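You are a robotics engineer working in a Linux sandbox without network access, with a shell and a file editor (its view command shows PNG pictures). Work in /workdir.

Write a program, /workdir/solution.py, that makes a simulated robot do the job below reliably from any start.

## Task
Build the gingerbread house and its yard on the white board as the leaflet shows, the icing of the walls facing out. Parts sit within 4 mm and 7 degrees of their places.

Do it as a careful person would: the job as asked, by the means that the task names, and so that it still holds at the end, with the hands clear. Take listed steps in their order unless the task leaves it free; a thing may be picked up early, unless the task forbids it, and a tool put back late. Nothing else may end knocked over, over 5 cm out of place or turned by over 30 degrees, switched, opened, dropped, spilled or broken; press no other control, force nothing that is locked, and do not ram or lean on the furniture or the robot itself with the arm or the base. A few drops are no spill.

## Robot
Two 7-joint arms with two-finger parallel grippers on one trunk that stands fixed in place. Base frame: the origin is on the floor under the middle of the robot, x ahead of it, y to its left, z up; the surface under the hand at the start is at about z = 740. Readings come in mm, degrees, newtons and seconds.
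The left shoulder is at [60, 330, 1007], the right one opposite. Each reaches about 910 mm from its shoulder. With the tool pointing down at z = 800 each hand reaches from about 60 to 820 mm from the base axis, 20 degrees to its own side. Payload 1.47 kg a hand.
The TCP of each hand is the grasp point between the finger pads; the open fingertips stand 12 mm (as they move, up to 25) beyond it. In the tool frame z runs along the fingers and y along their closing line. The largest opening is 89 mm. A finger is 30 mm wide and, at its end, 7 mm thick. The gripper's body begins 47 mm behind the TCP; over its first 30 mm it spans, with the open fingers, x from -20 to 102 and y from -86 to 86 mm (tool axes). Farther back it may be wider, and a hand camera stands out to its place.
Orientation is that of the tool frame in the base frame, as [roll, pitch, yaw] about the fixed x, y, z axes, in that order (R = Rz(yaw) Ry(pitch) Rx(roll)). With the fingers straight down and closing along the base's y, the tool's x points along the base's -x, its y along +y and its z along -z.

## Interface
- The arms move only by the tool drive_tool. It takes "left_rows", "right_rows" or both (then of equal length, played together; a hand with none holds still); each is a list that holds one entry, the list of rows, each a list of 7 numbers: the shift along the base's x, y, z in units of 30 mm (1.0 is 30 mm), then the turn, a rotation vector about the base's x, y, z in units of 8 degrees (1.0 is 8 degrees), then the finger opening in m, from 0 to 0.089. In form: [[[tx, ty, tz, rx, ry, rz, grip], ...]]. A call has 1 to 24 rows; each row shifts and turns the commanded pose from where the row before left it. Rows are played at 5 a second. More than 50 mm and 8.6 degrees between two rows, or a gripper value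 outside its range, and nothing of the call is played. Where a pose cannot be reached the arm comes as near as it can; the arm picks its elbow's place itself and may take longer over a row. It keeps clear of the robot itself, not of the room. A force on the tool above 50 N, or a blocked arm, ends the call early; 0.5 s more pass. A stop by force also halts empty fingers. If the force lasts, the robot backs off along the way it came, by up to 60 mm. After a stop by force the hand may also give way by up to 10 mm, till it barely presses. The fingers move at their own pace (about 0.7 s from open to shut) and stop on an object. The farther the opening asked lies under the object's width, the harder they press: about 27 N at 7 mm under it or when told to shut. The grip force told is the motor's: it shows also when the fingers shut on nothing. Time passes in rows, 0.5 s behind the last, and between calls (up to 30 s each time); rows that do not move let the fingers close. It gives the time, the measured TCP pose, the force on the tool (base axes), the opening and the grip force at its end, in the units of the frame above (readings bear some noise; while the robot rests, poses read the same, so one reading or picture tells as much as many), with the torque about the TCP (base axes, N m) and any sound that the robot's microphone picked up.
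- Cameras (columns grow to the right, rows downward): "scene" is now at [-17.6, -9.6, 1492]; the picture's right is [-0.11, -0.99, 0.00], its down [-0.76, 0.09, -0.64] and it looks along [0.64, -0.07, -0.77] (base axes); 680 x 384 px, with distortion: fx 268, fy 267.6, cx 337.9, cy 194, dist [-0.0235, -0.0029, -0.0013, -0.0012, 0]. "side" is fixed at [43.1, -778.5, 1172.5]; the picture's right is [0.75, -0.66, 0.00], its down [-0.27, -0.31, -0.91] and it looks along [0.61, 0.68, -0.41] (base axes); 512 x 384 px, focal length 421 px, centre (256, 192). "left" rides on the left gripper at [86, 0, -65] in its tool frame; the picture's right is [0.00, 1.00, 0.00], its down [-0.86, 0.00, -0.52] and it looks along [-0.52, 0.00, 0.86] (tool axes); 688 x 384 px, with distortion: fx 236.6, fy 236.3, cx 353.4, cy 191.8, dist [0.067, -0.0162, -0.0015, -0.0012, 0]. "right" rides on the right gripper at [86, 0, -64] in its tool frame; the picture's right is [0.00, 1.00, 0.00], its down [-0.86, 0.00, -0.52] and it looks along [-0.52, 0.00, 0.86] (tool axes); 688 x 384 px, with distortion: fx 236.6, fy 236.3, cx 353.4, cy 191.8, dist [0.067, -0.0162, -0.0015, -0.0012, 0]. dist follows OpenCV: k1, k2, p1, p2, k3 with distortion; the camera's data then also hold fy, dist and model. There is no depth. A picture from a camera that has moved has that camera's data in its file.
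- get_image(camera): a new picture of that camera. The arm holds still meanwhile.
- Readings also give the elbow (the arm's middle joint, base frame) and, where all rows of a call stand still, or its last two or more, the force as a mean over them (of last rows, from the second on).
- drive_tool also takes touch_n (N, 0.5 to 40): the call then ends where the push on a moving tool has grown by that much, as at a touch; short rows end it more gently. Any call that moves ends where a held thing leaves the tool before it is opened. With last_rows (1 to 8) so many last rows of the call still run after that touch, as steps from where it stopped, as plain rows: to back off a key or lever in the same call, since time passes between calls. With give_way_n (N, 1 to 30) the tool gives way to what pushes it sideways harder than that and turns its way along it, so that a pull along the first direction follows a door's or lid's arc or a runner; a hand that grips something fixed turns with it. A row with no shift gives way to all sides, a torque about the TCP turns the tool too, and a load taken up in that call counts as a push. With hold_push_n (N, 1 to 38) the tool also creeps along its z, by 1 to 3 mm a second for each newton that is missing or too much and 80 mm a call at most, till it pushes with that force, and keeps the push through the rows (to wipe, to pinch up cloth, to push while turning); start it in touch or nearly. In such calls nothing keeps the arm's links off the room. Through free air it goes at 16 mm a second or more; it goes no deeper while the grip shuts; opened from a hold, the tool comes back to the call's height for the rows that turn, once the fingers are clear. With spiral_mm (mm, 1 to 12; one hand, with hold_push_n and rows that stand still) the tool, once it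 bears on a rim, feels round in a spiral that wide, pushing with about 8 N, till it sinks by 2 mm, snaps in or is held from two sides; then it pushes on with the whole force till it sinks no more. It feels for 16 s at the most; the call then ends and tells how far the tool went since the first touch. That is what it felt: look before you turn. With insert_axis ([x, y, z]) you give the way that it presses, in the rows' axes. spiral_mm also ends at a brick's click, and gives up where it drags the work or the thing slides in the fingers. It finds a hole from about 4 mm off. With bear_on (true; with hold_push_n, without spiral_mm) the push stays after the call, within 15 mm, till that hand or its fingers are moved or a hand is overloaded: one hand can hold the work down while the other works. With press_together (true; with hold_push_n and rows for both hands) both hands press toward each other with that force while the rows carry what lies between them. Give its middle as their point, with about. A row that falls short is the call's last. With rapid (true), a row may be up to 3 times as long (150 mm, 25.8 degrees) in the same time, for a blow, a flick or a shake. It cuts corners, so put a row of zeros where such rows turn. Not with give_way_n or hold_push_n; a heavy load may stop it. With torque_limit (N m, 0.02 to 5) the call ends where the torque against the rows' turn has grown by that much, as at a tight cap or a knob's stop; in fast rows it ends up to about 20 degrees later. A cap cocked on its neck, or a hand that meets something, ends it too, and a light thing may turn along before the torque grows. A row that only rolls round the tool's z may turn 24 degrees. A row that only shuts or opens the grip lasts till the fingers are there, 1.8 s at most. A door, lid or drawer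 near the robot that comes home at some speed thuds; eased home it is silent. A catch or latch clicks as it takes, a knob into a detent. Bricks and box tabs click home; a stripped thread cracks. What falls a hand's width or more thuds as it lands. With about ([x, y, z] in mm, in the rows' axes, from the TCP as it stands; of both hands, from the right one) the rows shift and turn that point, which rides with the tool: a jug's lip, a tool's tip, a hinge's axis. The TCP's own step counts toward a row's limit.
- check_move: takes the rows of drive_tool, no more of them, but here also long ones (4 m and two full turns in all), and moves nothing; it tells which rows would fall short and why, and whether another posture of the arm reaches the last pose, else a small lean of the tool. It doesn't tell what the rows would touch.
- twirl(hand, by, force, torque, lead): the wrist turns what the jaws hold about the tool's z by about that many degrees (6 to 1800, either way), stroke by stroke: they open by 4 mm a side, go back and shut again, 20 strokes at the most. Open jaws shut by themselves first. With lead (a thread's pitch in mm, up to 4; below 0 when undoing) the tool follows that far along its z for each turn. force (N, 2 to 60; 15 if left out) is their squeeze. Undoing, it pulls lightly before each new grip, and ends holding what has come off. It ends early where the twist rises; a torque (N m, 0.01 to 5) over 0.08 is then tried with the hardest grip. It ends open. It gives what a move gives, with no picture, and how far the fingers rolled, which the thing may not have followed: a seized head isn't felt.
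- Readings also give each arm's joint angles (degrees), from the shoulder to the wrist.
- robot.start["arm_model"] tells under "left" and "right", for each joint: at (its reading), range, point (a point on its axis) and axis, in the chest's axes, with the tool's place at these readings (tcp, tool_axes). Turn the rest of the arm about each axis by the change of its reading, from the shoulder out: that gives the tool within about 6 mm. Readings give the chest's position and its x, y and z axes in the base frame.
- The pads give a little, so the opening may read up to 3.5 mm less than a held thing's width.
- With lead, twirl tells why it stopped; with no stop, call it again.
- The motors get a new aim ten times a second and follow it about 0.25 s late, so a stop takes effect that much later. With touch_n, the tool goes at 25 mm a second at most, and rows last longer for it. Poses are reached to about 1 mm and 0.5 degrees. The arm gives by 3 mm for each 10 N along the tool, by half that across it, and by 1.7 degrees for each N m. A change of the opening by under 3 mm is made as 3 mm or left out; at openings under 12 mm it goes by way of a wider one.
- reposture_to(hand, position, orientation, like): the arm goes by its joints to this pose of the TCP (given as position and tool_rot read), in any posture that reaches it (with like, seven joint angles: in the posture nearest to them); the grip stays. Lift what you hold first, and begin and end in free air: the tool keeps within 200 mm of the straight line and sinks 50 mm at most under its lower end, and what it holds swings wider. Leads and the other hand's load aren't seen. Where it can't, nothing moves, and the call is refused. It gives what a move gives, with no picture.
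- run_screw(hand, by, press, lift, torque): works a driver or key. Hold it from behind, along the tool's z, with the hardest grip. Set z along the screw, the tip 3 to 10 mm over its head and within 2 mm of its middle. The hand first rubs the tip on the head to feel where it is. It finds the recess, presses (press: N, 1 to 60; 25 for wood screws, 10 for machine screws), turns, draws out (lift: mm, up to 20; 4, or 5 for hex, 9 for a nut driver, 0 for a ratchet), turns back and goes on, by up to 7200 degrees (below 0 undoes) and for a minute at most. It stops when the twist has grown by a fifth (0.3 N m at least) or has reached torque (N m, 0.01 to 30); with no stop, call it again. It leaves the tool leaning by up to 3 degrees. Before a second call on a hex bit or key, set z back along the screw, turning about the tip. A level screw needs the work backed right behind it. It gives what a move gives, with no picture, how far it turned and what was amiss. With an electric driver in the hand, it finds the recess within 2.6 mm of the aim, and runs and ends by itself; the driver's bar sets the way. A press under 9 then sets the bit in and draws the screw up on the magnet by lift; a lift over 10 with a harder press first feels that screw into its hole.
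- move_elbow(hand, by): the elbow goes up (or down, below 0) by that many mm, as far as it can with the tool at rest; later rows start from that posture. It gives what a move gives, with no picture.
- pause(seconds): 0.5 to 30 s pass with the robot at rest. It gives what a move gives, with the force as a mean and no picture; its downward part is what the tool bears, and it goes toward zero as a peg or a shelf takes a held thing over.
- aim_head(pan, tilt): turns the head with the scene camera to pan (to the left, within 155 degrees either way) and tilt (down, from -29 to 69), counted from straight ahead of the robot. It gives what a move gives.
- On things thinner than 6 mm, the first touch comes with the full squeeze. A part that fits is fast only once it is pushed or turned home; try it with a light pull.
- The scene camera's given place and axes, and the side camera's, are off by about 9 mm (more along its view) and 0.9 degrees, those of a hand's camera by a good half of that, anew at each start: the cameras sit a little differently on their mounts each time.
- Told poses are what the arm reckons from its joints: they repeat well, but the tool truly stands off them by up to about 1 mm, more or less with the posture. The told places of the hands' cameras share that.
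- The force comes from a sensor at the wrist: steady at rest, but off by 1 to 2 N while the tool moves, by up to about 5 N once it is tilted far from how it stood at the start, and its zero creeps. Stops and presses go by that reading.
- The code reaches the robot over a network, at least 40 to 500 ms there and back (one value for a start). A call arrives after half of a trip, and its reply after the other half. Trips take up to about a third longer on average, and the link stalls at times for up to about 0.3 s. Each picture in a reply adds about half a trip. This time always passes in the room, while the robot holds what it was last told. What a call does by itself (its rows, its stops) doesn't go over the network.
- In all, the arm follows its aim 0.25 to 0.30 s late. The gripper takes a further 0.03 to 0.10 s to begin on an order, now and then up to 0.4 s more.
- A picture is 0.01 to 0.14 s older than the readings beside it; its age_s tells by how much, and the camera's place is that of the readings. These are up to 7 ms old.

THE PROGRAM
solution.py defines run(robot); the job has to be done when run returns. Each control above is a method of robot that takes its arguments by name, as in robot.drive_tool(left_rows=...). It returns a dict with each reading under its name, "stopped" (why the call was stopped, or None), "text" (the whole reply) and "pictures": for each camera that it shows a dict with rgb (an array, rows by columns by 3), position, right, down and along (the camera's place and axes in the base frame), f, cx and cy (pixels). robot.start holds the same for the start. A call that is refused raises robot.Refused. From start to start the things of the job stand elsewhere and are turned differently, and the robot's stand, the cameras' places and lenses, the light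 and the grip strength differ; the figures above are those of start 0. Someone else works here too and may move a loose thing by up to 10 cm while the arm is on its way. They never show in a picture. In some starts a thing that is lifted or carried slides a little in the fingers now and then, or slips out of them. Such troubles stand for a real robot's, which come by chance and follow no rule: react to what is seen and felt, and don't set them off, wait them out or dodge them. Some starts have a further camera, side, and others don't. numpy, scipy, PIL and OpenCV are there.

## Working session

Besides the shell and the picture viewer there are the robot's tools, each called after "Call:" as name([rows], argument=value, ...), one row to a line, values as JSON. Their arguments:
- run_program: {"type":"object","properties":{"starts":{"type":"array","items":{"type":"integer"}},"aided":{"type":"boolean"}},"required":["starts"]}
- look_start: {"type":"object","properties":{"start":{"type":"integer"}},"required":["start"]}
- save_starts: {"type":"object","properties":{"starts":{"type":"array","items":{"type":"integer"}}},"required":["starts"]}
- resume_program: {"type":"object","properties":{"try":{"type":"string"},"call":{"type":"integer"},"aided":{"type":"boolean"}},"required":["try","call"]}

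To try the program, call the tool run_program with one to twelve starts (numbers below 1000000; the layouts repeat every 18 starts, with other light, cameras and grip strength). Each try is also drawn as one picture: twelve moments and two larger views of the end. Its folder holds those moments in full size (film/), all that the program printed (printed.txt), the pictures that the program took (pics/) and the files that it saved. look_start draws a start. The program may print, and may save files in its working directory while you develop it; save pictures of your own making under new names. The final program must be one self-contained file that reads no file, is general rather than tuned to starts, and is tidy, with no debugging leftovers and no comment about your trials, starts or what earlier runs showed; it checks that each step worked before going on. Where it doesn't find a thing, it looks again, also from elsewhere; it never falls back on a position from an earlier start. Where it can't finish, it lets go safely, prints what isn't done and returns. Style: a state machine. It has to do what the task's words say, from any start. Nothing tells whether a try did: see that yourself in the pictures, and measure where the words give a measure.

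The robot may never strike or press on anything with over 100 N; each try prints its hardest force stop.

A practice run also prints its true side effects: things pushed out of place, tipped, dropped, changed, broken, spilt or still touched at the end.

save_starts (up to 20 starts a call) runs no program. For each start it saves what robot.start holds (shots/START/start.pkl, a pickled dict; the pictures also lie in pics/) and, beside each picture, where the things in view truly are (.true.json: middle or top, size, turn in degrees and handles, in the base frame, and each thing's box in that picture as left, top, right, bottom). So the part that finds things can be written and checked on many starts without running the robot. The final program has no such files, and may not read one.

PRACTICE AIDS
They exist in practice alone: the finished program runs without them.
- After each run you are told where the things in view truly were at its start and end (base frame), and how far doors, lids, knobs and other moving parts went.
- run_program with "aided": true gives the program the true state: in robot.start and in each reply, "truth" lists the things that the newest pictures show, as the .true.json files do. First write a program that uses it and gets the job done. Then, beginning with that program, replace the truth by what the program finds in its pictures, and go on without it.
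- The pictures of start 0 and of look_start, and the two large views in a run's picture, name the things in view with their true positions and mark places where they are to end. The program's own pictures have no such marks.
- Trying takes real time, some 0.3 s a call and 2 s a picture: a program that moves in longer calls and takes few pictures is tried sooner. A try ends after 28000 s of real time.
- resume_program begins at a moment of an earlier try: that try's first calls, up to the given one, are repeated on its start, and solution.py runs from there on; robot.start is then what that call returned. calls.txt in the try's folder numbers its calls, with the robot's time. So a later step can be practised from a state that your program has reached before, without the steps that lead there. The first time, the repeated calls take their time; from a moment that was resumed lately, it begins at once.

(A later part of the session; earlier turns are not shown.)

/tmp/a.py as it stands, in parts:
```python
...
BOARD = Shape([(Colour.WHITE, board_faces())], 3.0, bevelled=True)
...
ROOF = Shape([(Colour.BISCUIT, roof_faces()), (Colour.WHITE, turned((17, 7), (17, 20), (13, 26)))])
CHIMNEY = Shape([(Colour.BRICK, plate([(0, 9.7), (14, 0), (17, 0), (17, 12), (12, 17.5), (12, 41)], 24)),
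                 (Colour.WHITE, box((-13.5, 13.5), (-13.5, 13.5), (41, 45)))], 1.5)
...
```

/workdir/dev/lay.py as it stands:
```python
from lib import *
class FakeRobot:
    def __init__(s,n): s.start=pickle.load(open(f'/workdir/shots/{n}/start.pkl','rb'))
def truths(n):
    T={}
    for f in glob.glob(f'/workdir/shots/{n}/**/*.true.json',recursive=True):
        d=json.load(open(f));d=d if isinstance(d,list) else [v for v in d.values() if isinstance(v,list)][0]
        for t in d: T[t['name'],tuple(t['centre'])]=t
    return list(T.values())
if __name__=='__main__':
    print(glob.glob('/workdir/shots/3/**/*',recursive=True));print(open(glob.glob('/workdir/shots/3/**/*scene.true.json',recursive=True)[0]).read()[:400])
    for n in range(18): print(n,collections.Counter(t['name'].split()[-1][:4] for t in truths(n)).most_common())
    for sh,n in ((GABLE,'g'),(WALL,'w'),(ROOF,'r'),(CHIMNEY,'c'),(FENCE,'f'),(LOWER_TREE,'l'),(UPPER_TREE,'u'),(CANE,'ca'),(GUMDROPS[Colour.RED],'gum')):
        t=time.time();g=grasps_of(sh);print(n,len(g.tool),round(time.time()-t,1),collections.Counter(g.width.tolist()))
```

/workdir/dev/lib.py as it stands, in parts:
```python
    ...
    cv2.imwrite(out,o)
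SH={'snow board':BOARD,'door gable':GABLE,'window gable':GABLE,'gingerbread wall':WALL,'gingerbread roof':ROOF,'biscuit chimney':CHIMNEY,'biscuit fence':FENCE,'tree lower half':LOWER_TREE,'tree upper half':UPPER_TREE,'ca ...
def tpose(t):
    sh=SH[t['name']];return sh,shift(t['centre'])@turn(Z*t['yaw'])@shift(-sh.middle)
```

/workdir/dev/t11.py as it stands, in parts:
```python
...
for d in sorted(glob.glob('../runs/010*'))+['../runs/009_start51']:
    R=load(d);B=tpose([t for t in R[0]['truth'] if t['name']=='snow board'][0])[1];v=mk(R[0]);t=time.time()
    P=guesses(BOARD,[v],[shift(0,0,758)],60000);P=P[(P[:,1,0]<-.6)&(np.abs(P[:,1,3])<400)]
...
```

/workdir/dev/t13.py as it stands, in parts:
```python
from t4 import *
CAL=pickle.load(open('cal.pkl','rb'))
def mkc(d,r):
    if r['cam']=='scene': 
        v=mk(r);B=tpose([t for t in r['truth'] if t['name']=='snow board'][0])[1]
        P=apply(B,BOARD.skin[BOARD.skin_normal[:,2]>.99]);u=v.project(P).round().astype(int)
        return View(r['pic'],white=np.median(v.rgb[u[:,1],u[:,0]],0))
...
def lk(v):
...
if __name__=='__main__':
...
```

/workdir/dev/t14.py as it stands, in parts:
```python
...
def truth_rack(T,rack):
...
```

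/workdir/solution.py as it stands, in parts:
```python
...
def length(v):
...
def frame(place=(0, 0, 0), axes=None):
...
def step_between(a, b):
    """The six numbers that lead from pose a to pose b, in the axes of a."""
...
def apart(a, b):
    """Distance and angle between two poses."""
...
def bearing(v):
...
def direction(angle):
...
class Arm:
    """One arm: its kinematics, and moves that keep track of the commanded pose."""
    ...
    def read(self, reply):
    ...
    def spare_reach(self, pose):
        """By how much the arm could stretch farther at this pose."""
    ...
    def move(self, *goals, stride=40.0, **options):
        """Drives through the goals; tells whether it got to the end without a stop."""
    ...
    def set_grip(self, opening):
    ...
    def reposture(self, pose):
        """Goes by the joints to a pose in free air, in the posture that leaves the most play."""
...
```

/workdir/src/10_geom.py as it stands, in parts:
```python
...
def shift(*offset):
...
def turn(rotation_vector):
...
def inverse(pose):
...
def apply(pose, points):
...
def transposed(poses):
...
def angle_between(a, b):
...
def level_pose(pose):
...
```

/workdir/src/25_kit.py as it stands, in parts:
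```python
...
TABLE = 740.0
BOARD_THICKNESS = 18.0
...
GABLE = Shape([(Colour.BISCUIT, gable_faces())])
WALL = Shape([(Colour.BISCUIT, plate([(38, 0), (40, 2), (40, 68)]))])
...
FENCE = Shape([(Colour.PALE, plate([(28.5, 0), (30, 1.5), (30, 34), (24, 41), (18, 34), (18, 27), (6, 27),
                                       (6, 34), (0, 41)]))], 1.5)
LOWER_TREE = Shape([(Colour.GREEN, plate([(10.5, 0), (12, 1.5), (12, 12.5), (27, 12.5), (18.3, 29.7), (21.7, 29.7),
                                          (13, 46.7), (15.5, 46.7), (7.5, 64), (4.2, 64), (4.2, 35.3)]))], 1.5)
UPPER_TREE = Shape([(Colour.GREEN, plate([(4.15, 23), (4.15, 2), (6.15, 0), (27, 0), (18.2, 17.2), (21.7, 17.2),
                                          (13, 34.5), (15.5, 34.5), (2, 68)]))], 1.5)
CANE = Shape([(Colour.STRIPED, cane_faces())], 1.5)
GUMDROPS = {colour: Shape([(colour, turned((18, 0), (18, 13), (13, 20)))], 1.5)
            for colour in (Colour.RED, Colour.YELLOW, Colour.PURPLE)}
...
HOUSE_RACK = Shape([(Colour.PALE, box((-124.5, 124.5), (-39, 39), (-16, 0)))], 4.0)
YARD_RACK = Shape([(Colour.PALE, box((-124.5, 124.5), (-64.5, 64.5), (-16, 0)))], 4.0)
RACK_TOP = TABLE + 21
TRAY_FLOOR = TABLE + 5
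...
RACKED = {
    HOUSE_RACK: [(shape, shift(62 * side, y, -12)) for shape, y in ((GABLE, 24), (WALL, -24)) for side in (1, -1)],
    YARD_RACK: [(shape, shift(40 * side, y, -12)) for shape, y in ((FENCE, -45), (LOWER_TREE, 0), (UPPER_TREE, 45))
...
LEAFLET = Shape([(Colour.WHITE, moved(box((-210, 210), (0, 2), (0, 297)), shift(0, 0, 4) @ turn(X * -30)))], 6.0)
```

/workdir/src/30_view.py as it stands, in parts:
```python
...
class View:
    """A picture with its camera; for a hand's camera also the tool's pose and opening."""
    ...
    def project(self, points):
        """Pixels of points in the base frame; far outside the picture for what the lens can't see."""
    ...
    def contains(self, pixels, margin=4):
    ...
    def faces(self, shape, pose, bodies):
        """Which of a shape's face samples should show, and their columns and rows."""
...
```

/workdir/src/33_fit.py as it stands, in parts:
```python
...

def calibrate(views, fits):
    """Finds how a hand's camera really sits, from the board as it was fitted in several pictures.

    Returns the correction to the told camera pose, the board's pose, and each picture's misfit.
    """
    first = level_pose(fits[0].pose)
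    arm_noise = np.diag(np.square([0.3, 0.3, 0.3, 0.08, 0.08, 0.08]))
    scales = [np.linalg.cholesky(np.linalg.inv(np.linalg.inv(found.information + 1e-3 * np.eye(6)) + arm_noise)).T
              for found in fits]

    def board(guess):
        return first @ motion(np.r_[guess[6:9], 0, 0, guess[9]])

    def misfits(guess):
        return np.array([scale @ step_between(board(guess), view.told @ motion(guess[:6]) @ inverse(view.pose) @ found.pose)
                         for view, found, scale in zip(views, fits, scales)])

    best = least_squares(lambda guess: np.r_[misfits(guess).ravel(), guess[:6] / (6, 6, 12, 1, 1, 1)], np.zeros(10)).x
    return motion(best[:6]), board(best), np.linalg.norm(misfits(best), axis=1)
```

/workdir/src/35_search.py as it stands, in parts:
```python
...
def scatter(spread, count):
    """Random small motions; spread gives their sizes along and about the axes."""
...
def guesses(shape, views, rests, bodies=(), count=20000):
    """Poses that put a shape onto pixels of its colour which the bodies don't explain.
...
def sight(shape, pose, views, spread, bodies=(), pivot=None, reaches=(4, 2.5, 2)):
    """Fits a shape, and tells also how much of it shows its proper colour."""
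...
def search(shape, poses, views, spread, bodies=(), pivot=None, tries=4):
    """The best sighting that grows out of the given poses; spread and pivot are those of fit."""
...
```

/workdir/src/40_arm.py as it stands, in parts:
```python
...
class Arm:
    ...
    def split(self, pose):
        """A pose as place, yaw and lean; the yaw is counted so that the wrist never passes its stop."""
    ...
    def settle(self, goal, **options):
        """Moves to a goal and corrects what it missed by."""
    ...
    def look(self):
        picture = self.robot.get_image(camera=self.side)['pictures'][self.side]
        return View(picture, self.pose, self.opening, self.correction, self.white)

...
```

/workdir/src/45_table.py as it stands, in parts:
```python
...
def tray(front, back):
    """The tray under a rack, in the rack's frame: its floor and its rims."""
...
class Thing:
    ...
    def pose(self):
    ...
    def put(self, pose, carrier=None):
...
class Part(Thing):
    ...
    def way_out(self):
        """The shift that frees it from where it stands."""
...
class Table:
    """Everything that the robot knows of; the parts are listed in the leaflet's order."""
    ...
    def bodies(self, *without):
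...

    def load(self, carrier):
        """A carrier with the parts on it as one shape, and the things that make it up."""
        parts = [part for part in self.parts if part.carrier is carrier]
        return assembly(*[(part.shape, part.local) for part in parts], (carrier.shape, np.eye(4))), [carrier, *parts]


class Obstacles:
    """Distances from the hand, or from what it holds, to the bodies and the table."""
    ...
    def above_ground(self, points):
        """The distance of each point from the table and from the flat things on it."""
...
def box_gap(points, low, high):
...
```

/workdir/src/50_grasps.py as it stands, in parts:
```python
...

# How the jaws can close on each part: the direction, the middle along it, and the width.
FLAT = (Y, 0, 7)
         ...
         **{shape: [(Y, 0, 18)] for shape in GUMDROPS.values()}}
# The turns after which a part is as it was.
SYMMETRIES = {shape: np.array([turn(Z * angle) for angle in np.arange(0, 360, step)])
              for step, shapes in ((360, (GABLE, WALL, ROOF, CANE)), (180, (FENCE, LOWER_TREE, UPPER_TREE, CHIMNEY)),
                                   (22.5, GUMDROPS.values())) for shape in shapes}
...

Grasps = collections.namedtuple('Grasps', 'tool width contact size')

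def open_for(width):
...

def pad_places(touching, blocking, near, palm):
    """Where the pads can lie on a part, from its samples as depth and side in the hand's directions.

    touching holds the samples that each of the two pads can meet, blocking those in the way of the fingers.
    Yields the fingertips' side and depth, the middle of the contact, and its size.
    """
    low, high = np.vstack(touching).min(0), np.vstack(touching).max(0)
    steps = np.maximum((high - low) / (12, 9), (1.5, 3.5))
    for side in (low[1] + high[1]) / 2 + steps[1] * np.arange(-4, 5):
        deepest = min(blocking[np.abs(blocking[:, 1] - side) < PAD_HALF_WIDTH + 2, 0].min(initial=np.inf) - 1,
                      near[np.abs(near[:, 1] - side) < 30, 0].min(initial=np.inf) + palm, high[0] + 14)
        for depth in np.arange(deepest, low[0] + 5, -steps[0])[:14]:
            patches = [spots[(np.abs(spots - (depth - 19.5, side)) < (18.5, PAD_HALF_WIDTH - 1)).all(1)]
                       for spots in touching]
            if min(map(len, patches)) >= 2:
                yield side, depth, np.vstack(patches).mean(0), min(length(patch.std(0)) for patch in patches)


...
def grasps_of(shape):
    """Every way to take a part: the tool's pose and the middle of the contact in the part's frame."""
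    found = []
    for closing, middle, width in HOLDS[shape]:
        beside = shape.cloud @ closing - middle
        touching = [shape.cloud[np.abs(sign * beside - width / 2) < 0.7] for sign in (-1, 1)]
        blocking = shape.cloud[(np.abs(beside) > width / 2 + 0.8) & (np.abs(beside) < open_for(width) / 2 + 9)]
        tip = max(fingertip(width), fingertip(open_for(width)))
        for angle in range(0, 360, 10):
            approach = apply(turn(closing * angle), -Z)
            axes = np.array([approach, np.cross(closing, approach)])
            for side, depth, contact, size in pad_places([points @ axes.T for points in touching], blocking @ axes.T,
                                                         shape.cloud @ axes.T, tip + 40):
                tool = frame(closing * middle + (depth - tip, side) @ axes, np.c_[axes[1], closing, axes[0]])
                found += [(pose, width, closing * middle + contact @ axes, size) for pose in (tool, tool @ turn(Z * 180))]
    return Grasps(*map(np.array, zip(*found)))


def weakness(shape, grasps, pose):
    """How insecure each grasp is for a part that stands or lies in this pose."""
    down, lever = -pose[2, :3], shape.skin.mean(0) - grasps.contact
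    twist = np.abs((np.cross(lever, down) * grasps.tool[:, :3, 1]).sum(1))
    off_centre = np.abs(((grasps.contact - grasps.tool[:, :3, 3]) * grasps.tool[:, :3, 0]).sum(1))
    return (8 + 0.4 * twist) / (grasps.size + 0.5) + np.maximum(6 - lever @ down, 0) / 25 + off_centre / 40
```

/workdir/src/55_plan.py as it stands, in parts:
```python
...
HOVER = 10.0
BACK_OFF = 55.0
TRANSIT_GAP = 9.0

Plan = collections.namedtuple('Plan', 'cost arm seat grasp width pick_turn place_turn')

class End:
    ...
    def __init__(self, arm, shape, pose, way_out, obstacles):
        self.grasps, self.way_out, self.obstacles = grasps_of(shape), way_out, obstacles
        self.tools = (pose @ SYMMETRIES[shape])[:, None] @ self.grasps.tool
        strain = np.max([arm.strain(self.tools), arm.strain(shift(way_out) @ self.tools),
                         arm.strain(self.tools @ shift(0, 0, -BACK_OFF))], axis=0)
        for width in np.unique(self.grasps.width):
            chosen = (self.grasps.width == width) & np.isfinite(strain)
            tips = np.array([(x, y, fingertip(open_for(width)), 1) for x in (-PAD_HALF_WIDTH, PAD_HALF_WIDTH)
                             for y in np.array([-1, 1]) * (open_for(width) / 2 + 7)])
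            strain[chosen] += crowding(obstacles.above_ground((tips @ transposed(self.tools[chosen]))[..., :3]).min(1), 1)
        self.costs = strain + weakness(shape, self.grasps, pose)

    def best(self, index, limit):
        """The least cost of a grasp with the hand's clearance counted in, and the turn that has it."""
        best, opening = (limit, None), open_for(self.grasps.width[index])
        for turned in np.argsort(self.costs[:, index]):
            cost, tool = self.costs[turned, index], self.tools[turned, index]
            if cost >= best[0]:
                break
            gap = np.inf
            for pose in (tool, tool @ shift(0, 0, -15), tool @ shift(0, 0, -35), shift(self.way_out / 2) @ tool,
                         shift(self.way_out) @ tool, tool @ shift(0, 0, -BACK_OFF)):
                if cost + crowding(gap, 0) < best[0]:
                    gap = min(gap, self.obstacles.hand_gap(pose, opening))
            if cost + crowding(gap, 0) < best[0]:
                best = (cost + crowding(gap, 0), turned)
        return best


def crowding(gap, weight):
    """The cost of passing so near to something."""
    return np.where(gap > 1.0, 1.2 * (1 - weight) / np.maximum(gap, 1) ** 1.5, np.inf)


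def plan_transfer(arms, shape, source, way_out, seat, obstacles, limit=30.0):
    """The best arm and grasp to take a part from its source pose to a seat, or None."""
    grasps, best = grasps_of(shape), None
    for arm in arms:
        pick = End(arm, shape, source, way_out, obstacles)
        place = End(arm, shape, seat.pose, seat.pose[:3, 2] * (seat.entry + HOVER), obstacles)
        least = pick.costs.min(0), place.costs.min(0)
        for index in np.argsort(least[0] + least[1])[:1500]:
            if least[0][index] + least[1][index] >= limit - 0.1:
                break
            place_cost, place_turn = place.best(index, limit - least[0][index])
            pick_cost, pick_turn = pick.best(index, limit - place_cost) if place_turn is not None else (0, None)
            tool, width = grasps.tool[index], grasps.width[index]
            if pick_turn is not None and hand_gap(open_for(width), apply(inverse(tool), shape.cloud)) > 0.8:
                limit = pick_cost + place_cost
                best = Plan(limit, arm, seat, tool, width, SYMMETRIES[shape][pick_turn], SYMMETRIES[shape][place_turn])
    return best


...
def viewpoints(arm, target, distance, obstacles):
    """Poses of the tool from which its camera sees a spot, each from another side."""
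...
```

```bash
cd /workdir/dev; cat > t17.py <<'E'
from lay import *
from t14 import truth_rack
def world(n):
    T=truths(n);tb=Table();tb.board.put(tpose([t for t in T if t['name']=='snow board'][0])[1]);B=tb.board.pose
    for r in tb.racks: r.put(truth_rack(T,r.shape))
    rob=FakeRobot(n);pics=rob.start['pictures'];V=[]
    for c in('scene','side'):
        v=View(pics[c]);P=apply(B,BOARD.skin[BOARD.skin_normal[:,2]>.99]);u=v.project(P).round().astype(int).clip(0,383*2);u=u[v.contains(u)]
        V.append(View(pics[c],white=np.percentile(v.rgb[u[:,1],u[:,0]],70,axis=0)))
    s=search(LEAFLET,shift(B[0,3]+210,B[1,3],740)@turn(Z*-90)@scatter((40,40,0,0,0,8),6000),V[:1],(12,12,0,0,0,4));tb.leaflet.put(s.pose)
    roofs=sorted([t for t in T if t['name']=='gingerbread roof'],key=lambda t:-t['centre'][1])
    for p in tb.parts:
        if p.shape is ROOF: p.put(tpose(roofs.pop(0))[1])
        elif p.shape is CHIMNEY: p.put(tpose([t for t in T if t['name']=='biscuit chimney'][0])[1])
        elif p.pose is None:
            best=max((search(p.shape,guesses(p.shape,[v],[shift(0,0,740)],[b for b in tb.bodies() if b[0] is LEAFLET or b[0] in HOLDS],4000),[v],(4,4,0,0,0,0),tb.bodies()) for v in V),key=lambda s:s.colour*s.support)
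            q=level_pose(best.pose)
            if any(box_gap(apply(inverse(t.pose),q[:3,3]),t.shape.low,t.shape.high)<1 for t in tb.trays): q[2,3]=745
            p.put(q)
    return [tb.board.pose,tb.leaflet.pose,[r.pose for r in tb.racks],[p.pose if p.slot is None else None for p in tb.parts]]
if __name__=='__main__': pickle.dump({n:world(n) for n in range(18)},open('worlds.pkl','wb'))
E
python t17.py; cat > t18.py <<'E'
from lay import *
W=pickle.load(open('worlds.pkl','rb'))
def table(n):
    tb=Table();b,l,rs,ps=W[n];tb.board.put(b);tb.leaflet.put(l)
    for r,p in zip(tb.racks,rs): r.put(p)
    for q,p in zip(tb.parts,ps):
        if p is not None: q.put(p)
    return tb
def lean(T): return round(angle_between(-Z,T[:3,2]))
if __name__=='__main__':
  for n in map(int,sys.argv[1:]):
    tb=table(n);arms=[Arm(FakeRobot(n),s) for s in('left','right')];out=[];t=time.time()
    for p in tb.parts:
        o=Obstacles(tb.bodies(p));pl=plan_transfer(arms,p.shape,p.pose,p.way_out(),p.goal,o)
        nm=''.join(w[0] for w in p.name.split())
        if pl is None: out.append(f'{nm}:NONE'+str(p.pose[:2,3].round()))
        else:
            a=p.pose@pl.pick_turn@pl.grasp;b=p.goal.pose@pl.place_turn@pl.grasp
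            out.append(f'{nm}:{pl.arm.side[0]}{pl.cost:.0f}({lean(a)},{lean(b)})'+(f'w{pl.width:.0f}' if pl.width>28 else ''))
        p.put(p.goal.pose,tb.board);p.seat=p.goal
    print(n,round(time.time()-t),' '.join(out),flush=True)
E
timeout 550 python t18.py 0 1 2 3 4 5 6 7 8 > a.txt & timeout 550 python t18.py 9 10 11 12 13 14 15 16 17 > b.txt; wait; cat a.txt b.txt
```

```text
0 30 dg:l3(20,20) wg:l22(40,40) lw:l3(20,20) rw:l5(30,30) lr:l3(0,35)w77 rr:r6(10,36)w77 c:r2(10,10) lf:r3(10,10) rf:r3(10,10) llth:r1(0,0) rlth:r1(0,0) luth:r3(0,0) ruth:r3(0,0) lcc:r3(0,0) rcc:r3(0,0) rg:r6(0,0) yg:r8(30,30) pg:r6(0,0)
1 28 dg:l2(10,10) wg:l4(30,30) lw:l2(10,10) rw:l3(20,20) lr:l4(0,35) rr:r8(30,65) c:r2(10,10) lf:r3(10,10) rf:r3(10,10) llth:r1(0,0) rlth:r1(0,0) luth:r3(0,0) ruth:r3(0,0) lcc:r3(10,10) rcc:r3(10,10) rg:r6(0,0) yg:r8(20,20) pg:r6(0,0)
2 38 dg:l1(0,0) wg:l2(10,10) lw:l1(0,0) rw:l2(0,0) lr:l5(0,35)w77 rr:l7(30,13) c:r2(10,10) lf:r3(10,10) rf:r3(10,10) llth:r1(0,0) rlth:r1(0,0) luth:r3(0,0) ruth:r3(0,0) lcc:r3(10,10) rcc:r3(10,10) rg:r7(0,0) yg:r6(0,0) pg:r6(0,0)
3 20 dg:l5(10,10)w76 wg:NONE[787. 410.] lw:l3(20,20) rw:NONE[740. 416.] lr:l6(0,35) rr:l9(40,27) c:r3(20,20) lf:r7(30,30) rf:r3(10,10) llth:r2(10,10) rlth:r1(0,0) luth:r5(10,10)w31 ruth:r5(10,10)w31 lcc:r4(10,10) rcc:r4(0,0) rg:r6(0,0) yg:r6(0,0) pg:r9(30,30)
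4 36 dg:l1(0,0) wg:l3(30,30) lw:l1(0,0) rw:l2(10,10) lr:l5(0,35) rr:l7(30,13) c:l2(10,10) lf:r4(20,20) rf:r3(10,10) llth:r1(0,0) rlth:r1(0,0) luth:r4(10,10) ruth:r3(0,0) lcc:r3(0,0) rcc:r3(0,0) rg:r6(0,0) yg:r7(10,10) pg:r10(0,0)
5 36 dg:l1(0,0) wg:l2(20,20) lw:l1(0,0) rw:l2(0,0) lr:l5(0,35) rr:r5(10,36)w77 c:l2(10,10) lf:r3(10,10) rf:r3(10,10) llth:r1(0,0) rlth:r1(0,0) luth:r3(0,0) ruth:r3(0,0) lcc:r3(10,10) rcc:r3(10,10) rg:r6(0,0) yg:r6(0,0) pg:r6(0,0)
6 45 dg:l1(0,0) wg:l1(0,0) lw:l1(0,0) rw:l1(0,0) lr:l4(10,36)w77 rr:l4(10,36)w77 c:r2(10,10) lf:l3(10,10) rf:r3(10,10) llth:r1(0,0) rlth:r1(0,0) luth:r3(0,0) ruth:r3(0,0) lcc:r3(10,10) rcc:r4(10,10) rg:r7(0,0) yg:r6(0,0) pg:l6(0,0)
7 47 dg:l2(10,10) wg:l2(10,10) lw:l2(0,0) rw:l1(0,0) lr:l6(0,35) rr:l7(30,13) c:r2(0,0) lf:r3(10,10) rf:r3(10,10) llth:r1(0,0) rlth:r1(0,0) luth:r3(0,0) ruth:r3(0,0) lcc:r3(10,10) rcc:r3(10,10) rg:r6(0,0) yg:r6(0,0) pg:NONE[730. -35.]
8 37 dg:l1(0,0) wg:l2(10,10) lw:l1(0,0) rw:l2(0,0) lr:l5(0,35) rr:r7(0,35) c:r2(10,10) lf:r3(10,10) rf:r3(10,10) llth:r1(0,0) rlth:r1(0,0) luth:r3(0,0) ruth:r3(0,0) lcc:r3(10,10) rcc:r3(10,10) rg:r6(0,0) yg:r6(0,0) pg:r6(0,0)
9 40 dg:l1(0,0) wg:l2(10,10) lw:r1(0,0) rw:l2(0,0) lr:l5(0,35)w77 rr:r5(0,35) c:r2(10,10) lf:r3(10,10) rf:r3(10,10) llth:r1(0,0) rlth:r1(0,0) luth:r3(0,0) ruth:r3(0,0) lcc:r3(10,10) rcc:r3(10,10) rg:r6(0,0) yg:r6(0,0) pg:l6(0,0)
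10 42 dg:l1(0,0) wg:l1(0,0) lw:l1(0,0) rw:l1(0,0) lr:l5(0,35)w77 rr:r5(10,36)w77 c:r2(20,20) lf:r3(10,10) rf:r3(10,10) llth:r1(0,0) rlth:r1(0,0) luth:r3(0,0) ruth:r3(0,0) lcc:r3(10,10) rcc:r3(10,10) rg:r6(0,0) yg:r6(0,0) pg:r6(0,0)
11 30 dg:l1(0,0) wg:l1(0,0) lw:l1(0,0) rw:l1(0,0) lr:l3(0,35)w77 rr:r5(0,35) c:r3(20,20) lf:r3(10,10) rf:r3(10,10) llth:r1(0,0) rlth:r1(0,0) luth:r3(0,0) ruth:r3(0,0) lcc:r3(10,10) rcc:r3(10,10) rg:r6(0,0) yg:r8(20,20) pg:r6(0,0)
12 34 dg:l2(0,0) wg:l2(10,10) lw:l1(0,0) rw:l2(0,0) lr:l4(0,35)w77 rr:l7(30,13) c:l2(10,10) lf:r3(10,10) rf:r3(10,10) llth:r1(0,0) rlth:r1(0,0) luth:r3(0,0) ruth:r3(0,0) lcc:r3(10,10) rcc:r3(10,10) rg:r6(0,0) yg:r6(0,0) pg:r6(0,0)
13 38 dg:l1(0,0) wg:l2(10,10) lw:l1(0,0) rw:l2(0,0) lr:l3(0,35)w77 rr:l7(20,32) c:l2(10,10) lf:l3(10,10) rf:r3(10,10) llth:r1(0,0) rlth:r1(0,0) luth:r3(10,10) ruth:r3(0,0) lcc:r3(0,0) rcc:r3(10,10) rg:NONE[740. 585.] yg:r6(0,0) pg:l6(0,0)
14 34 dg:l2(0,0) wg:NONE[732. 390.] lw:l2(10,10) rw:l3(20,20) lr:l3(0,35)w77 rr:r7(30,35) c:r2(10,10) lf:r3(20,20) rf:r3(10,10) llth:r1(0,0) rlth:r1(0,0) luth:r3(0,0) ruth:r3(0,0) lcc:r3(0,0) rcc:r3(0,0) rg:r7(0,0) yg:r6(0,0) pg:r8(20,20)
15 15 dg:l5(10,10)w76 wg:NONE[816. 419.] lw:l2(20,20) rw:NONE[771. 434.] lr:l5(20,40)w77 rr:l7(30,35) c:l3(20,20) lf:l11(50,50) rf:r3(10,10) llth:r3(30,30) rlth:r1(0,0) luth:r7(30,30)w31 ruth:r5(10,10)w31 lcc:r6(20,20) rcc:r6(0,0) rg:r7(10,10) yg:r8(20,20) pg:r6(0,0)
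16 37 dg:l1(0,0) wg:l1(0,0) lw:l1(0,0) rw:l1(0,0) lr:l3(0,35)w77 rr:r4(10,36)w77 c:l2(10,10) lf:r3(10,10) rf:r3(10,10) llth:r1(0,0) rlth:r1(0,0) luth:r3(0,0) ruth:r3(0,0) lcc:r3(10,10) rcc:r3(10,10) rg:r6(0,0) yg:r6(0,0) pg:r7(10,10)
17 30 dg:l1(0,0) wg:l3(30,30) lw:l2(0,0) rw:l3(20,20) lr:l3(0,35)w77 rr:r5(0,35) c:r2(0,0) lf:r3(10,10) rf:r3(10,10) llth:r1(0,0) rlth:r1(0,0) luth:r3(0,0) ruth:r3(0,0) lcc:r3(10,10) rcc:r3(10,10) rg:r6(0,0) yg:r7(10,10) pg:l6(0,0)
```

```bash
cd /workdir/src; python - <<'E'
def sub(f,a,b):
    s=open(f).read();assert s.count(a)==1,(f,a,s.count(a));open(f,'w').write(s.replace(a,b))
sub('25_kit.py','''[(shape, shift(62 * side, y, -12)) for shape, y in ((GABLE, 24), (WALL, -24)) for side in (1, -1)],''','''[(GABLE, shift(x, 24, -12)) for x in (62, -62)] + [(WALL, shift(x, -24, -12)) for x in (-62, 62)],''')
s=open('50_grasps.py').read();i=s.index('# How the jaws');j=s.index('# The turns after')
s=s[:i]+'''# How the jaws can close on each part: the direction, the middle along it, the width, and a cost
# for holds on thin edges, which are for when no other will do.
FLAT = (Y, 0, 7, 0)
TIERS = [FLAT, (X, 0, 43.4, 3), (X, 0, 31, 3)]
HOLDS = {GABLE: [FLAT, (X, 0, 76.4, 3)], WALL: [FLAT, (X, 0, 80, 5)], FENCE: [FLAT, (X, 0, 60, 5)],
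         LOWER_TREE: TIERS, UPPER_TREE: TIERS, CANE: [(Y, 0, 7.8, 0), (X, 0, 7.8, 3)],
         CHIMNEY: [(X, 0, 27, 0), (Y, 0, 27, 0)], **{shape: [(Y, 0, 18, 0)] for shape in GUMDROPS.values()},
         ROOF: [(direction(angle), 0, 17, 0) for angle in np.arange(0, 180, 22.5)] + [(X, 5.5, 77, 7)]}
'''+s[j:]
s=s.replace("'tool width contact size'","'tool width contact size back cost'").replace("for closing, middle, width in HOLDS","for closing, middle, width, cost in HOLDS")
s=s.replace('''    """Every way to take a part: the tool's pose and the middle of the contact in the part's frame."""''','''    """Every way to take a part, in the part's frame; back is how far the hand must go to be clear of it."""''')
s=s.replace('''                found += [(pose, width, closing * middle + contact @ axes, size) for pose in (tool, tool @ turn(Z * 180))]
''','''                back = max(40, depth - (shape.cloud @ approach).min() + 14)
                found += [(pose, width, closing * middle + contact @ axes, size, back, cost)
                          for pose in (tool, tool @ turn(Z * 180))]
''')
s=s.replace('''    return (8 + 0.4 * twist) / (grasps.size + 0.5) + np.maximum(6 - lever @ down, 0) / 25 + off_centre / 40
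''','''    top_heavy = np.maximum(6 - lever @ down, 0)
    return grasps.cost / 2 + (8 + 0.4 * twist) / (grasps.size + 0.5) + top_heavy / 25 + off_centre / 40
''')
s=s.replace('''def pad_places''','''def shut_for(width):
    """Thin parts take the full squeeze; on the others it would be too hard."""
    return width - 7.0 if width > 10 else 0.0


def pad_places''')
open('50_grasps.py','w').write(s)
sub('55_plan.py','BACK_OFF = 55.0\n','')
sub('55_plan.py',"'cost arm seat grasp width pick_turn place_turn'","'cost arm seat grasp width back pick_turn place_turn'")
sub('55_plan.py','''        strain = np.max([arm.strain(self.tools), arm.strain(shift(way_out) @ self.tools),
                         arm.strain(self.tools @ shift(0, 0, -BACK_OFF))], axis=0)
''','''        self.backed = self.tools.copy()
        self.backed[..., 3] -= self.tools[..., 2] * self.grasps.back[:, None]
        strain = np.max([arm.strain(tools) for tools in (self.tools, shift(way_out) @ self.tools, self.backed)], axis=0)
''')
sub('55_plan.py',"            strain[chosen] += crowding(obstacles.above_ground((tips @ transposed(self.tools[chosen]))[..., :3]).min(1), 1)\n","            grounded = obstacles.above_ground((tips @ transposed(self.tools[chosen]))[..., :3]).min(1) <= 1\n            strain[chosen] += np.where(grounded, np.inf, 0)\n")
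sub('55_plan.py',"tool @ shift(0, 0, -BACK_OFF)):","self.backed[turned, index]):")
s=open('55_plan.py').read().replace("crowding(gap, 0)","crowding(gap)").replace("def crowding(gap, weight):","def crowding(gap):").replace("    return np.where(gap > 1.0, 1.2 * (1 - weight) / np.maximum(gap, 1) ** 1.5, np.inf)","    return 2.0 / gap ** 1.5 if gap > 1 else np.inf")
s=s.replace("best = Plan(limit, arm, seat, tool, width, SYMMETRIES[shape][pick_turn], SYMMETRIES[shape][place_turn])","best = Plan(limit, arm, seat, tool, width, grasps.back[index], *SYMMETRIES[shape][[pick_turn, place_turn]])")
open('55_plan.py','w').write(s)
E
cat > 60_eyes.py <<'E'
# ------------------------------------------------------------------ keeping track of things


def white_of(view, board):
    """The colour that the board's top has in a picture."""
    _, u, v = view.faces(BOARD, board, [])
    return np.percentile(view.rgb[v, u], 60, axis=0)


def rested(pose, height):
    return shift(pose[0, 3], pose[1, 3], height) @ turn(Z * bearing(pose[:3, 0]))


def convincing(sighting):
    return sighting.support > 0.5 and sighting.colour > 0.2 and sighting.samples > 25


class Eyes:
    """Brings the table's beliefs into line with pictures."""

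    def __init__(self, table):
        self.table = table

    def model(self, carrier):
        """The shape by which the board or a rack is recognised, and the bodies that may hide it."""
        shape, members = (BOARD, [carrier]) if carrier.shape is BOARD else self.table.load(carrier)
        return shape, self.table.bodies(*members, *self.table.trays)

    def discover(self, carrier, view):
        """Finds the board or a rack anywhere in the scene camera's picture."""
        shape, bodies = self.model(carrier)
        height = TABLE + BOARD_THICKNESS if shape is BOARD else RACK_TOP
        poses = guesses(shape, [view], [shift(0, 0, height)], count=60000)
        found = search(shape, poses[poses[:, 1, 0] < -0.4], [view], (12, 12, 6, 0.5, 0.5, 4), bodies)
        if found.support > 0.55:
            carrier.put(rested(found.pose, height))
        return found.support > 0.55

    def discover_leaflet(self, view):
        behind = shift(self.table.board.pose[:2, 3] + (220, 0), TABLE) @ turn(Z * -90)
        found = search(LEAFLET, behind @ scatter((90, 70, 0, 0, 0, 12), 15000), [view], (12, 12, 1, 0.3, 0.3, 4))
        if found.support > 0.55:
            self.table.leaflet.put(rested(found.pose, TABLE))
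        return found.support > 0.55

    def follow(self, carrier, views, astray=0.0):
        """Measures the board or a rack anew; astray is how far it may be from where it was."""
        shape, bodies = self.model(carrier)
        start = rested(carrier.pose, TABLE + BOARD_THICKNESS if shape is BOARD else RACK_TOP)
        if astray:
            poses = start @ scatter((astray, astray, 0, 0, 0, 1 + astray / 6), int(200 * astray))
            start = rested(search(shape, poses, views, (7, 7, 2, 0.2, 0.2, 2.5), bodies, tries=2).pose, start[2, 3])
        found = fit(shape, start, views, (3, 3, 1, 0.15, 0.15, 1), bodies, reaches=(7, 4, 2.5, 2))
        good = found.support > (0.72 if shape is BOARD else 0.58) and found.samples > 100
        if good:
            carrier.put(found.pose)
        return good

    def recognise(self, part, views):
        """Whether a part is about where it is believed to be; if so, it is measured anew."""
        if part.carrier is not None and not self.follow(part.carrier, views):
            return False
        bodies = self.table.bodies(part)
        if part.seat is not None and part.seat.entry:
            found = sight(part.shape, part.pose, views, (0.7, 0.5, 0.7, 1.5, 1.0, 1.0), bodies, part.pose, (5, 3, 2))
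        else:
            found = sight(part.shape, part.pose, views, (4, 4, 0.8, 0.4, 0.4, 4), bodies, reaches=(8, 5, 3, 2))
        if convincing(found):
            part.put(found.pose, part.carrier)
        return convincing(found)

    def in_hand(self, part, view):
        """Whether a part shows in the fingers; if so, how it sits there is measured anew."""
        tool, bodies = part.carrier.pose, self.table.bodies(part)
        found = sight(part.shape, part.pose, [view], (1.5, 0.5, 1.5, 0.5, 1.5, 0.5), bodies, tool, (6, 4, 2.5, 2))
        if convincing(found):
            part.put(found.pose, part.carrier)
        return convincing(found)

    def spot(self, part, views):
        """Looks for a loose part that stands on the table or on a tray."""
        shape, bodies = part.shape, self.table.bodies(part)
        known = [body for body in bodies if body[0] is LEAFLET or body[0] in HOLDS]
        poses = guesses(shape, views, [shift(0, 0, TABLE), shift(0, 0, TRAY_FLOOR)], known, 12000)
        found = search(shape, poses, views, (4, 4, 2, 0.3, 0.3, 6), bodies)
        if found.pose is not None and shape is ROOF:
            about = found.pose @ shift(shape.middle)
            twin = about @ turn(Z * 180) @ inverse(about) @ found.pose
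            found = max(found, sight(shape, twin, views, (3, 3, 2, 0.3, 0.3, 3), bodies), key=merit)
        if convincing(found):
            part.put(rested(found.pose, self.table.floor(found.pose[:3, 3])))
        return convincing(found)


E
python - <<'E'
def sub(f,a,b):
    s=open(f).read();assert s.count(a)==1,(f,a,s.count(a));open(f,'w').write(s.replace(a,b))
sub('45_table.py','''    def load(self, carrier):''','''    def floor(self, point):
        """The height of the flat top that lies under a point."""
        tops = [(self.board, TABLE + BOARD_THICKNESS), *((rack, RACK_TOP) for rack in self.racks),
                *((tray, TRAY_FLOOR) for tray in self.trays)]
        for thing, height in tops:
            if thing.pose is not None:
                if box_gap(apply(inverse(thing.pose), point)[:2], thing.shape.low[:2], thing.shape.high[:2]) < 0:
                    return height
        return TABLE

    def load(self, carrier):''')
E
cat > 70_job.py <<'E'
# ------------------------------------------------------------------ the job

State = enum.Enum('State', 'ORIENT CALIBRATE SURVEY CHOOSE SEEK PLAN APPROACH GRASP CARRY INSERT RELEASE CHECK '
                           'FINISH DONE')
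# Offsets along and across a part to try when it lands on the rim of its seat.
FEELING = [(0, 0), (0, 0), (0, 1.3), (0, -1.3), (1.8, 0), (-1.8, 0), (1.5, 2), (-1.5, -2), (-1.5, 2), (1.5, -2)]


class Builder:
    """The state machine. Each state is a method of the same name that returns the next state."""

    def __init__(self, robot):
        self.robot, self.table = robot, Table()
        self.arms = [Arm(robot, side) for side in ('left', 'right')]
        self.eyes = Eyes(self.table)
        self.scene_correction, self.scene_white = np.eye(4), (1, 1, 1)
        self.views, self.part, self.job = [], None, None
        self.tries = collections.Counter()

    def again(self, what, most):
        """Counts a try at something; tells whether it is still allowed."""
        self.tries[what, self.part] += 1
        return self.tries[what, self.part] <= most

    def travel(self, arm, goal, load=None):
        """Takes a hand through free air to a goal, with the other hand out of its way."""
        for other in self.arms:
            if other is not arm and goal is not arm.home:
                self.park(other)
        route = plan_route(arm, goal, Obstacles(self.table.bodies(load)), max(arm.grip, arm.opening), load)
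        return route is not None and arm.move(*route)

    def park(self, arm):
        if max(apart(arm.pose, arm.home)) > 15:
            if self.table.board.pose is not None:
                self.travel(arm, arm.home)
            arm.reposture(arm.home)

    def overview(self):
        for arm in self.arms[::-1]:
            self.park(arm)
        picture = self.robot.get_image(camera='scene')['pictures']['scene']
        return View(picture, correction=self.scene_correction, white=self.scene_white)

    def look_at(self, spot, distance, count, arm=None):
        """Pictures of a spot from several sides."""
        arm, views = arm or min(self.arms, key=lambda arm: length(spot - arm.shoulder)), []
        arm.grip = 20.0
        for pose in viewpoints(arm, spot, distance, Obstacles(self.table.bodies())):
            if len(views) < count and self.travel(arm, pose):
                views.append(arm.look())
        return views

    def orient(self):
        """Finds the board, the racks and the leaflet roughly, from the head."""
        table, view = self.table, self.overview()
        if self.eyes.discover(table.board, view):
            if self.scene_white == (1, 1, 1):
                self.scene_white = tuple(white_of(view, table.board.pose))
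                view = self.overview()
            if all([self.eyes.discover(rack, view) for rack in table.racks]) and self.eyes.discover_leaflet(view):
                return State.CALIBRATE
        return State.FINISH

    def calibrate(self):
        """Learns from the board how the cameras really sit."""
        board = self.table.board
        for arm in self.arms:
            arm.correction, arm.white = np.eye(4), (1, 1, 1)
            views, fits = [], []
            for view in self.look_at(board.pose[:3, 3], 140, 6, arm):
                poses = board.pose @ scatter((14, 14, 10, 0, 0, 2.5), 2500)
                pose = search(BOARD, poses, [view], (9, 9, 9, 0.5, 0.5, 2), tries=3).pose
                found = fit(BOARD, pose, [view], (5, 5, 5, 2, 2, 2), pivot=pose)
                if found.support > 0.8:
                    views.append(view)
                    fits.append(found)
            correction, pose, misfits = calibrate(views, fits) if len(views) > 3 else (None, None, [np.inf])
            if max(misfits) > 5:
                return State.ORIENT if self.again('calibrate', 3) else State.FINISH
            arm.correction = correction
            arm.white = np.mean([white_of(view, found.pose) for view, found in zip(views, fits)], 0)
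            board.put(pose)
        return State.SURVEY

    def survey(self):
        """Measures the racks and finds the loose parts."""
        table, scene = self.table, self.overview()
        seen = search(BOARD, table.board.pose @ scatter((14, 14, 5, 0, 0, 1), 2000), [scene], (8, 8, 4, 0.4, 0.4, 1)).pose
        scene.pose = table.board.pose @ inverse(seen) @ scene.pose
        self.scene_correction = inverse(scene.told) @ scene.pose
        self.eyes.discover_leaflet(scene)
        views = [scene]
        for rack in table.racks:
            close = self.look_at(apply(rack.pose, (0, -70, 0)), 210, 3)
            if not close or not self.eyes.follow(rack, close, 14):
                return State.ORIENT if self.again('survey', 2) else State.FINISH
            views += close
        for part in table.parts:
            if part.pose is None:
                self.eyes.spot(part, views)
        left, right = [part for part in table.parts if part.shape is ROOF]
        if left.pose is not None and right.pose is not None and left.pose[1, 3] < right.pose[1, 3]:
            left.local, right.local = right.local, left.local
        return State.CHOOSE

    def choose(self):
        self.part = next((part for part in self.table.parts if not part.done), None)
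        return State.FINISH if self.part is None else State.SEEK if self.part.pose is None else State.PLAN

    def seek(self):
        part = self.part
        if not self.again('seek', 2):
            return State.FINISH
        if part.seat is not None:
            views = self.look_at(part.pose[:3, 3], 170, 3)
            if self.eyes.follow(part.carrier, views, 40) and self.eyes.recognise(part, views):
                return State.CHOOSE
        elif self.eyes.spot(part, [self.overview()]):
            return State.CHOOSE
        return State.SEEK

    def plan(self):
        part = self.part
        self.job = plan_transfer(self.arms, part.shape, part.pose, part.way_out(), part.goal,
                                 Obstacles(self.table.bodies(part)))
        return State.APPROACH if self.job and self.again('plan', 10) else State.FINISH

    def approach(self):
        """Goes to just before the grasp and makes sure that the part is there."""
        part, job, arm = self.part, self.job, self.job.arm
        arm.grip, planned = open_for(job.width), part.pose
        if not self.travel(arm, planned @ job.pick_turn @ job.grasp @ shift(0, 0, -job.back)):
            return State.SEEK
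        if not self.eyes.recognise(part, [arm.look()]):
            return State.SEEK
        return State.GRASP if max(apart(planned, part.pose)) < 4 else State.PLAN

    def grasp(self):
        part, job, arm = self.part, self.job, self.job.arm
        tool, way_out = part.pose @ job.pick_turn @ job.grasp, part.way_out()
        before = tool @ shift(0, 0, -job.back)
        if arm.settle(before) and arm.move(tool, stride=3, touch_n=4) and arm.settle(tool, touch_n=4):
            arm.set_grip(shut_for(job.width))
            if -4 < arm.opening - job.width < 2:
                part.carrier, part.local, part.seat = arm, inverse(job.grasp), None
                arm.move(shift(way_out) @ arm.pose, stride=5, touch_n=12)
                self.eyes.in_hand(part, arm.look())
                return State.CARRY
            arm.set_grip(open_for(job.width))
        arm.move(before, stride=10)
        return State.SEEK

    def holding(self):
        return not self.job.arm.opening < self.job.width - 4.5

    def tool_at(self, height, along=0.0, across=0.0):
        """The tool's pose that holds the part so high over its seat."""
        return self.job.seat.pose @ shift(along, across, height) @ self.job.place_turn @ inverse(self.part.local)

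    def lost(self):
        self.part.put(self.part.pose)
        return State.SEEK

    def carry(self):
        """Takes the part to just over its seat and measures both there."""
        part, seat, arm = self.part, self.job.seat, self.job.arm
        if not self.again('carry', 12):
            return State.FINISH
        hover = self.tool_at(seat.entry + HOVER)
        arrived = self.travel(arm, hover, part)
        if not self.holding():
            return self.lost()
        view = arm.look()
        self.eyes.in_hand(part, view)
        if not arrived or not (self.eyes.follow(seat.carrier, [view]) or self.eyes.follow(seat.carrier, [view], 50)):
            return State.CARRY
        return State.INSERT if max(apart(hover, self.tool_at(seat.entry + HOVER))) < 5 else State.CARRY

    def insert(self):
        """Lowers the part by touch until it bears on the bottom of its seat."""
        part, seat, arm = self.part, self.job.seat, self.job.arm
        self.again('insert', len(FEELING))
        offset = FEELING[(self.tries['insert', part] - 1) % len(FEELING)]
        axis = seat.pose[:3, 2]
        arm.settle(self.tool_at(seat.entry + HOVER - 3, *offset), touch_n=4)
        free = arm.force
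        for push in range(4):
            height = (part.pose - seat.pose)[:3, 3] @ axis
            sideways = np.cross(axis, np.cross(arm.force - free, axis))
            relief = 0.12 * sideways if push else np.zeros(3)
            arm.move(shift(relief) @ arm.pose, shift(relief - axis * (height + 4)) @ arm.pose, stride=1.4, touch_n=3.5)
            if not self.holding():
                return self.lost()
            reached = (part.pose - seat.pose)[:3, 3] @ axis
            if reached < 2.5:
                return State.RELEASE
            if push and reached > height - 0.7:
                break
        arm.move(self.tool_at(seat.entry + HOVER, *offset), stride=4, touch_n=15)
        return State.CARRY

    def release(self):
        part, job, arm = self.part, self.job, self.job.arm
        arm.set_grip(open_for(job.width))
        part.seat = job.seat
        part.put(job.seat.pose @ job.place_turn, job.seat.carrier)
        arm.move(arm.pose @ shift(0, 0, -job.back), stride=5, touch_n=6)
        return State.CHECK

    def check(self):
        self.eyes.recognise(self.part, [self.job.arm.look()])
        return State.CHOOSE

    def finish(self):
        for arm in self.arms:
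            if not any(part.carrier is arm for part in self.table.parts):
                self.park(arm)
        missing = [part.name for part in self.table.parts if not part.done]
        print('Not in place: ' + ', '.join(missing) if missing else 'The house and its yard are built.')
        return State.DONE


def run(robot):
    builder, state = Builder(robot), State.ORIENT
    while state is not State.DONE:
        state = getattr(builder, state.name.lower())()
E
cd ../dev; cat > hooks.py <<'E'


# ================= development hooks (not part of the final program)
import pickle, time, traceback
np.set_printoptions(suppress=True, precision=1, linewidth=200)
_L = open('log.txt', 'w'); _G = dict(t=0, truth=None, calls=0, b=None, rec=[], state='', pics=0)
_NAMES = {BOARD: 'board', GABLE: 'gable', WALL: 'wall', ROOF: 'roof', CHIMNEY: 'chimney', FENCE: 'fence', LOWER_TREE: 'lower', UPPER_TREE: 'upper', CANE: 'cane', LEAFLET: 'leaflet', HOUSE_RACK: 'hrack', YARD_RACK: 'yrack', **{s: c.name.lower() for c, s in GUMDROPS.items()}}
_SH = {'snow board': BOARD, 'door gable': GABLE, 'window gable': GABLE, 'gingerbread wall': WALL, 'gingerbread roof': ROOF, 'biscuit chimney': CHIMNEY, 'biscuit fence': FENCE, 'tree lower half': LOWER_TREE, 'tree upper half': UPPER_TREE, 'candy cane': CANE}
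def log(*a): print(*a, file=_L, flush=True)
def _err(shape, pose):
    c = [t for t in _G['truth'] or [] if _SH.get(t['name']) is shape]
    if not c or pose is None: return ''
    m = apply(pose, shape.middle); t = min(c, key=lambda t: length(m - t['centre']))
    return f"err{(m - t['centre']) @ pose[:3, :3]} tilt {angle_between(Z, pose[:3, 2]):.0f}/{t['tilt']}"
class _Spy:
    def __init__(s, r): s.r = r; s.start = r.start; s.Refused = r.Refused
    def __getattr__(s, n):
        f = getattr(s.r, n)
        def g(**k):
            r = f(**k); _G['calls'] += 1; _G['t'] = r.get('time', _G['t'])
            if n == 'get_image':
                _G['pics'] += 1
                if 'truth' in r: _G['truth'] = r['truth']
            elif r.get('stopped') and _G['state'] != 'insert': log('      STOP', n, str(r['stopped'])[:110])
            for line in r.get('text', '').split('\n'):
                if 'sound' in line.lower() or 'heard' in line.lower(): log('      SOUND', line[:120])
            return r
        return g
def _wrap(cls, name, after):
    f = getattr(cls, name)
    def g(self, *a, **k):
        r = f(self, *a, **k); after(self, r, *a, **k); return r
    setattr(cls, name, g)
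def _moved(arm, ok, *goals, **k):
    if _G['state'] == 'insert' and k.get('stride') == 1.4:
        b = _G['b']; log('      push', step_between(b.job.seat.pose @ b.job.place_turn, b.part.pose), 'F', arm.force @ b.job.seat.pose[:3, :3], 'op', arm.opening, 'touch' if arm.stopped else '')
    elif not ok: log('      move failed', arm.side, step_between(goals[-1], arm.pose), 'F', arm.force, 'J', arm.joints.round(), 'spare', round(float(arm.spare_reach(goals[-1]))))
_wrap(Arm, 'move', _moved)
_wrap(Arm, 'set_grip', lambda arm, r, o: log(f'      grip {o:.1f} -> {arm.opening} {arm.squeeze} N F', arm.force))
_view0 = View.__init__
def _view(self, picture, tool=None, opening=0.0, correction=np.eye(4), white=(1, 1, 1)):
    _view0(self, picture, tool, opening, correction, white); self.n = len(_G['rec'])
    _G['rec'].append(dict(pic={**picture, 'rgb': cv2.imencode('.png', picture['rgb'])[1]}, tool=tool, opening=opening, correction=correction, white=white, truth=_G['truth'], state=_G['state'], part=getattr(_G['b'].part, 'name', ''), fits=[], bodies=[(_NAMES[s], p) for s, p in _G['b'].table.bodies() if s in _NAMES]))
View.__init__ = _view
_depth = [0]
def _spy(name):
    f = globals()[name]
    def g(shape, pose, views, *a, **k):
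        _depth[0] += 1
        try: r = f(shape, pose, views, *a, **k)
        finally: _depth[0] -= 1
        if not _depth[0] and r.pose is not None:
            nm = _NAMES.get(shape, 'rack')
            for v in views: _G['rec'][v.n]['fits'].append((nm, r.pose))
            if _G['state'] != 'calibrate': log(f"    {name} {nm} v{[v.n for v in views]} s{r.support:.2f} c{getattr(r, 'colour', 0):.2f} n{r.samples:.0f}", step_between(pose, r.pose) if name != 'search' else r.pose[:3, 3], _err(shape, r.pose))
        return r
    globals()[name] = g
for _n in ('fit', 'sight', 'search'): _spy(_n)
_cal0 = calibrate
def calibrate(v, f):
    r = _cal0(v, f); log('    calibrate', len(v), step_between(np.eye(4), r[0]), r[2], _err(BOARD, r[1])); return r
_route0 = plan_route
def plan_route(arm, goal, *a, **k):
    r = _route0(arm, goal, *a, **k)
    if r is None: log('      NO ROUTE', arm.side, arm.split(arm.pose), arm.split(goal))
    return r
def _state(name):
    f = getattr(Builder, name)
    def g(self):
        _G['b'] = self; _G['state'] = name; t = time.process_time()
        if name != 'choose': log(f"{_G['t']:.0f}s #{_G['calls']} {name.upper()}", getattr(self.part, 'name', '') if name in ('plan', 'seek') else '')
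        r = f(self)
        if name == 'plan' and self.job:
            j = self.job; log(f'    {j.arm.side} cost {j.cost:.1f} w{j.width} to {j.seat.name} grasp', j.grasp[:3, 3], j.grasp[:3, 2], 'cam', j.grasp[:3, 0], f'cpu {time.process_time() - t:.1f}')
        return r
    setattr(Builder, name, g)
for _s in State:
    if _s is not State.DONE: _state(_s.name.lower())
_run0 = run
def run(robot):
    try: _run0(_Spy(robot))
    except Exception: log(traceback.format_exc()); print(traceback.format_exc()[-700:])
    log(f"END {_G['t']:.0f}s calls {_G['calls']} pics {_G['pics']} cpu {time.process_time():.0f}")
    pickle.dump(_G['rec'], open('rec.pkl', 'wb'))
E
cat > ../build.sh <<'E'
#!/bin/bash
cd /workdir; cat src/*.py > solution.py; [ "$1" = final ] || cat dev/hooks.py >> solution.py; python -m py_compile solution.py && wc -l solution.py
E
chmod +x ../build.sh; ../build.sh; python -m pyflakes ../solution.py 2>&1 | head; df -h /workdir | tail -1
```

```text
1539 solution.py
python3.13: No module named pyflakes
/dev/vda        252G  2.2G   80G   3% /
```

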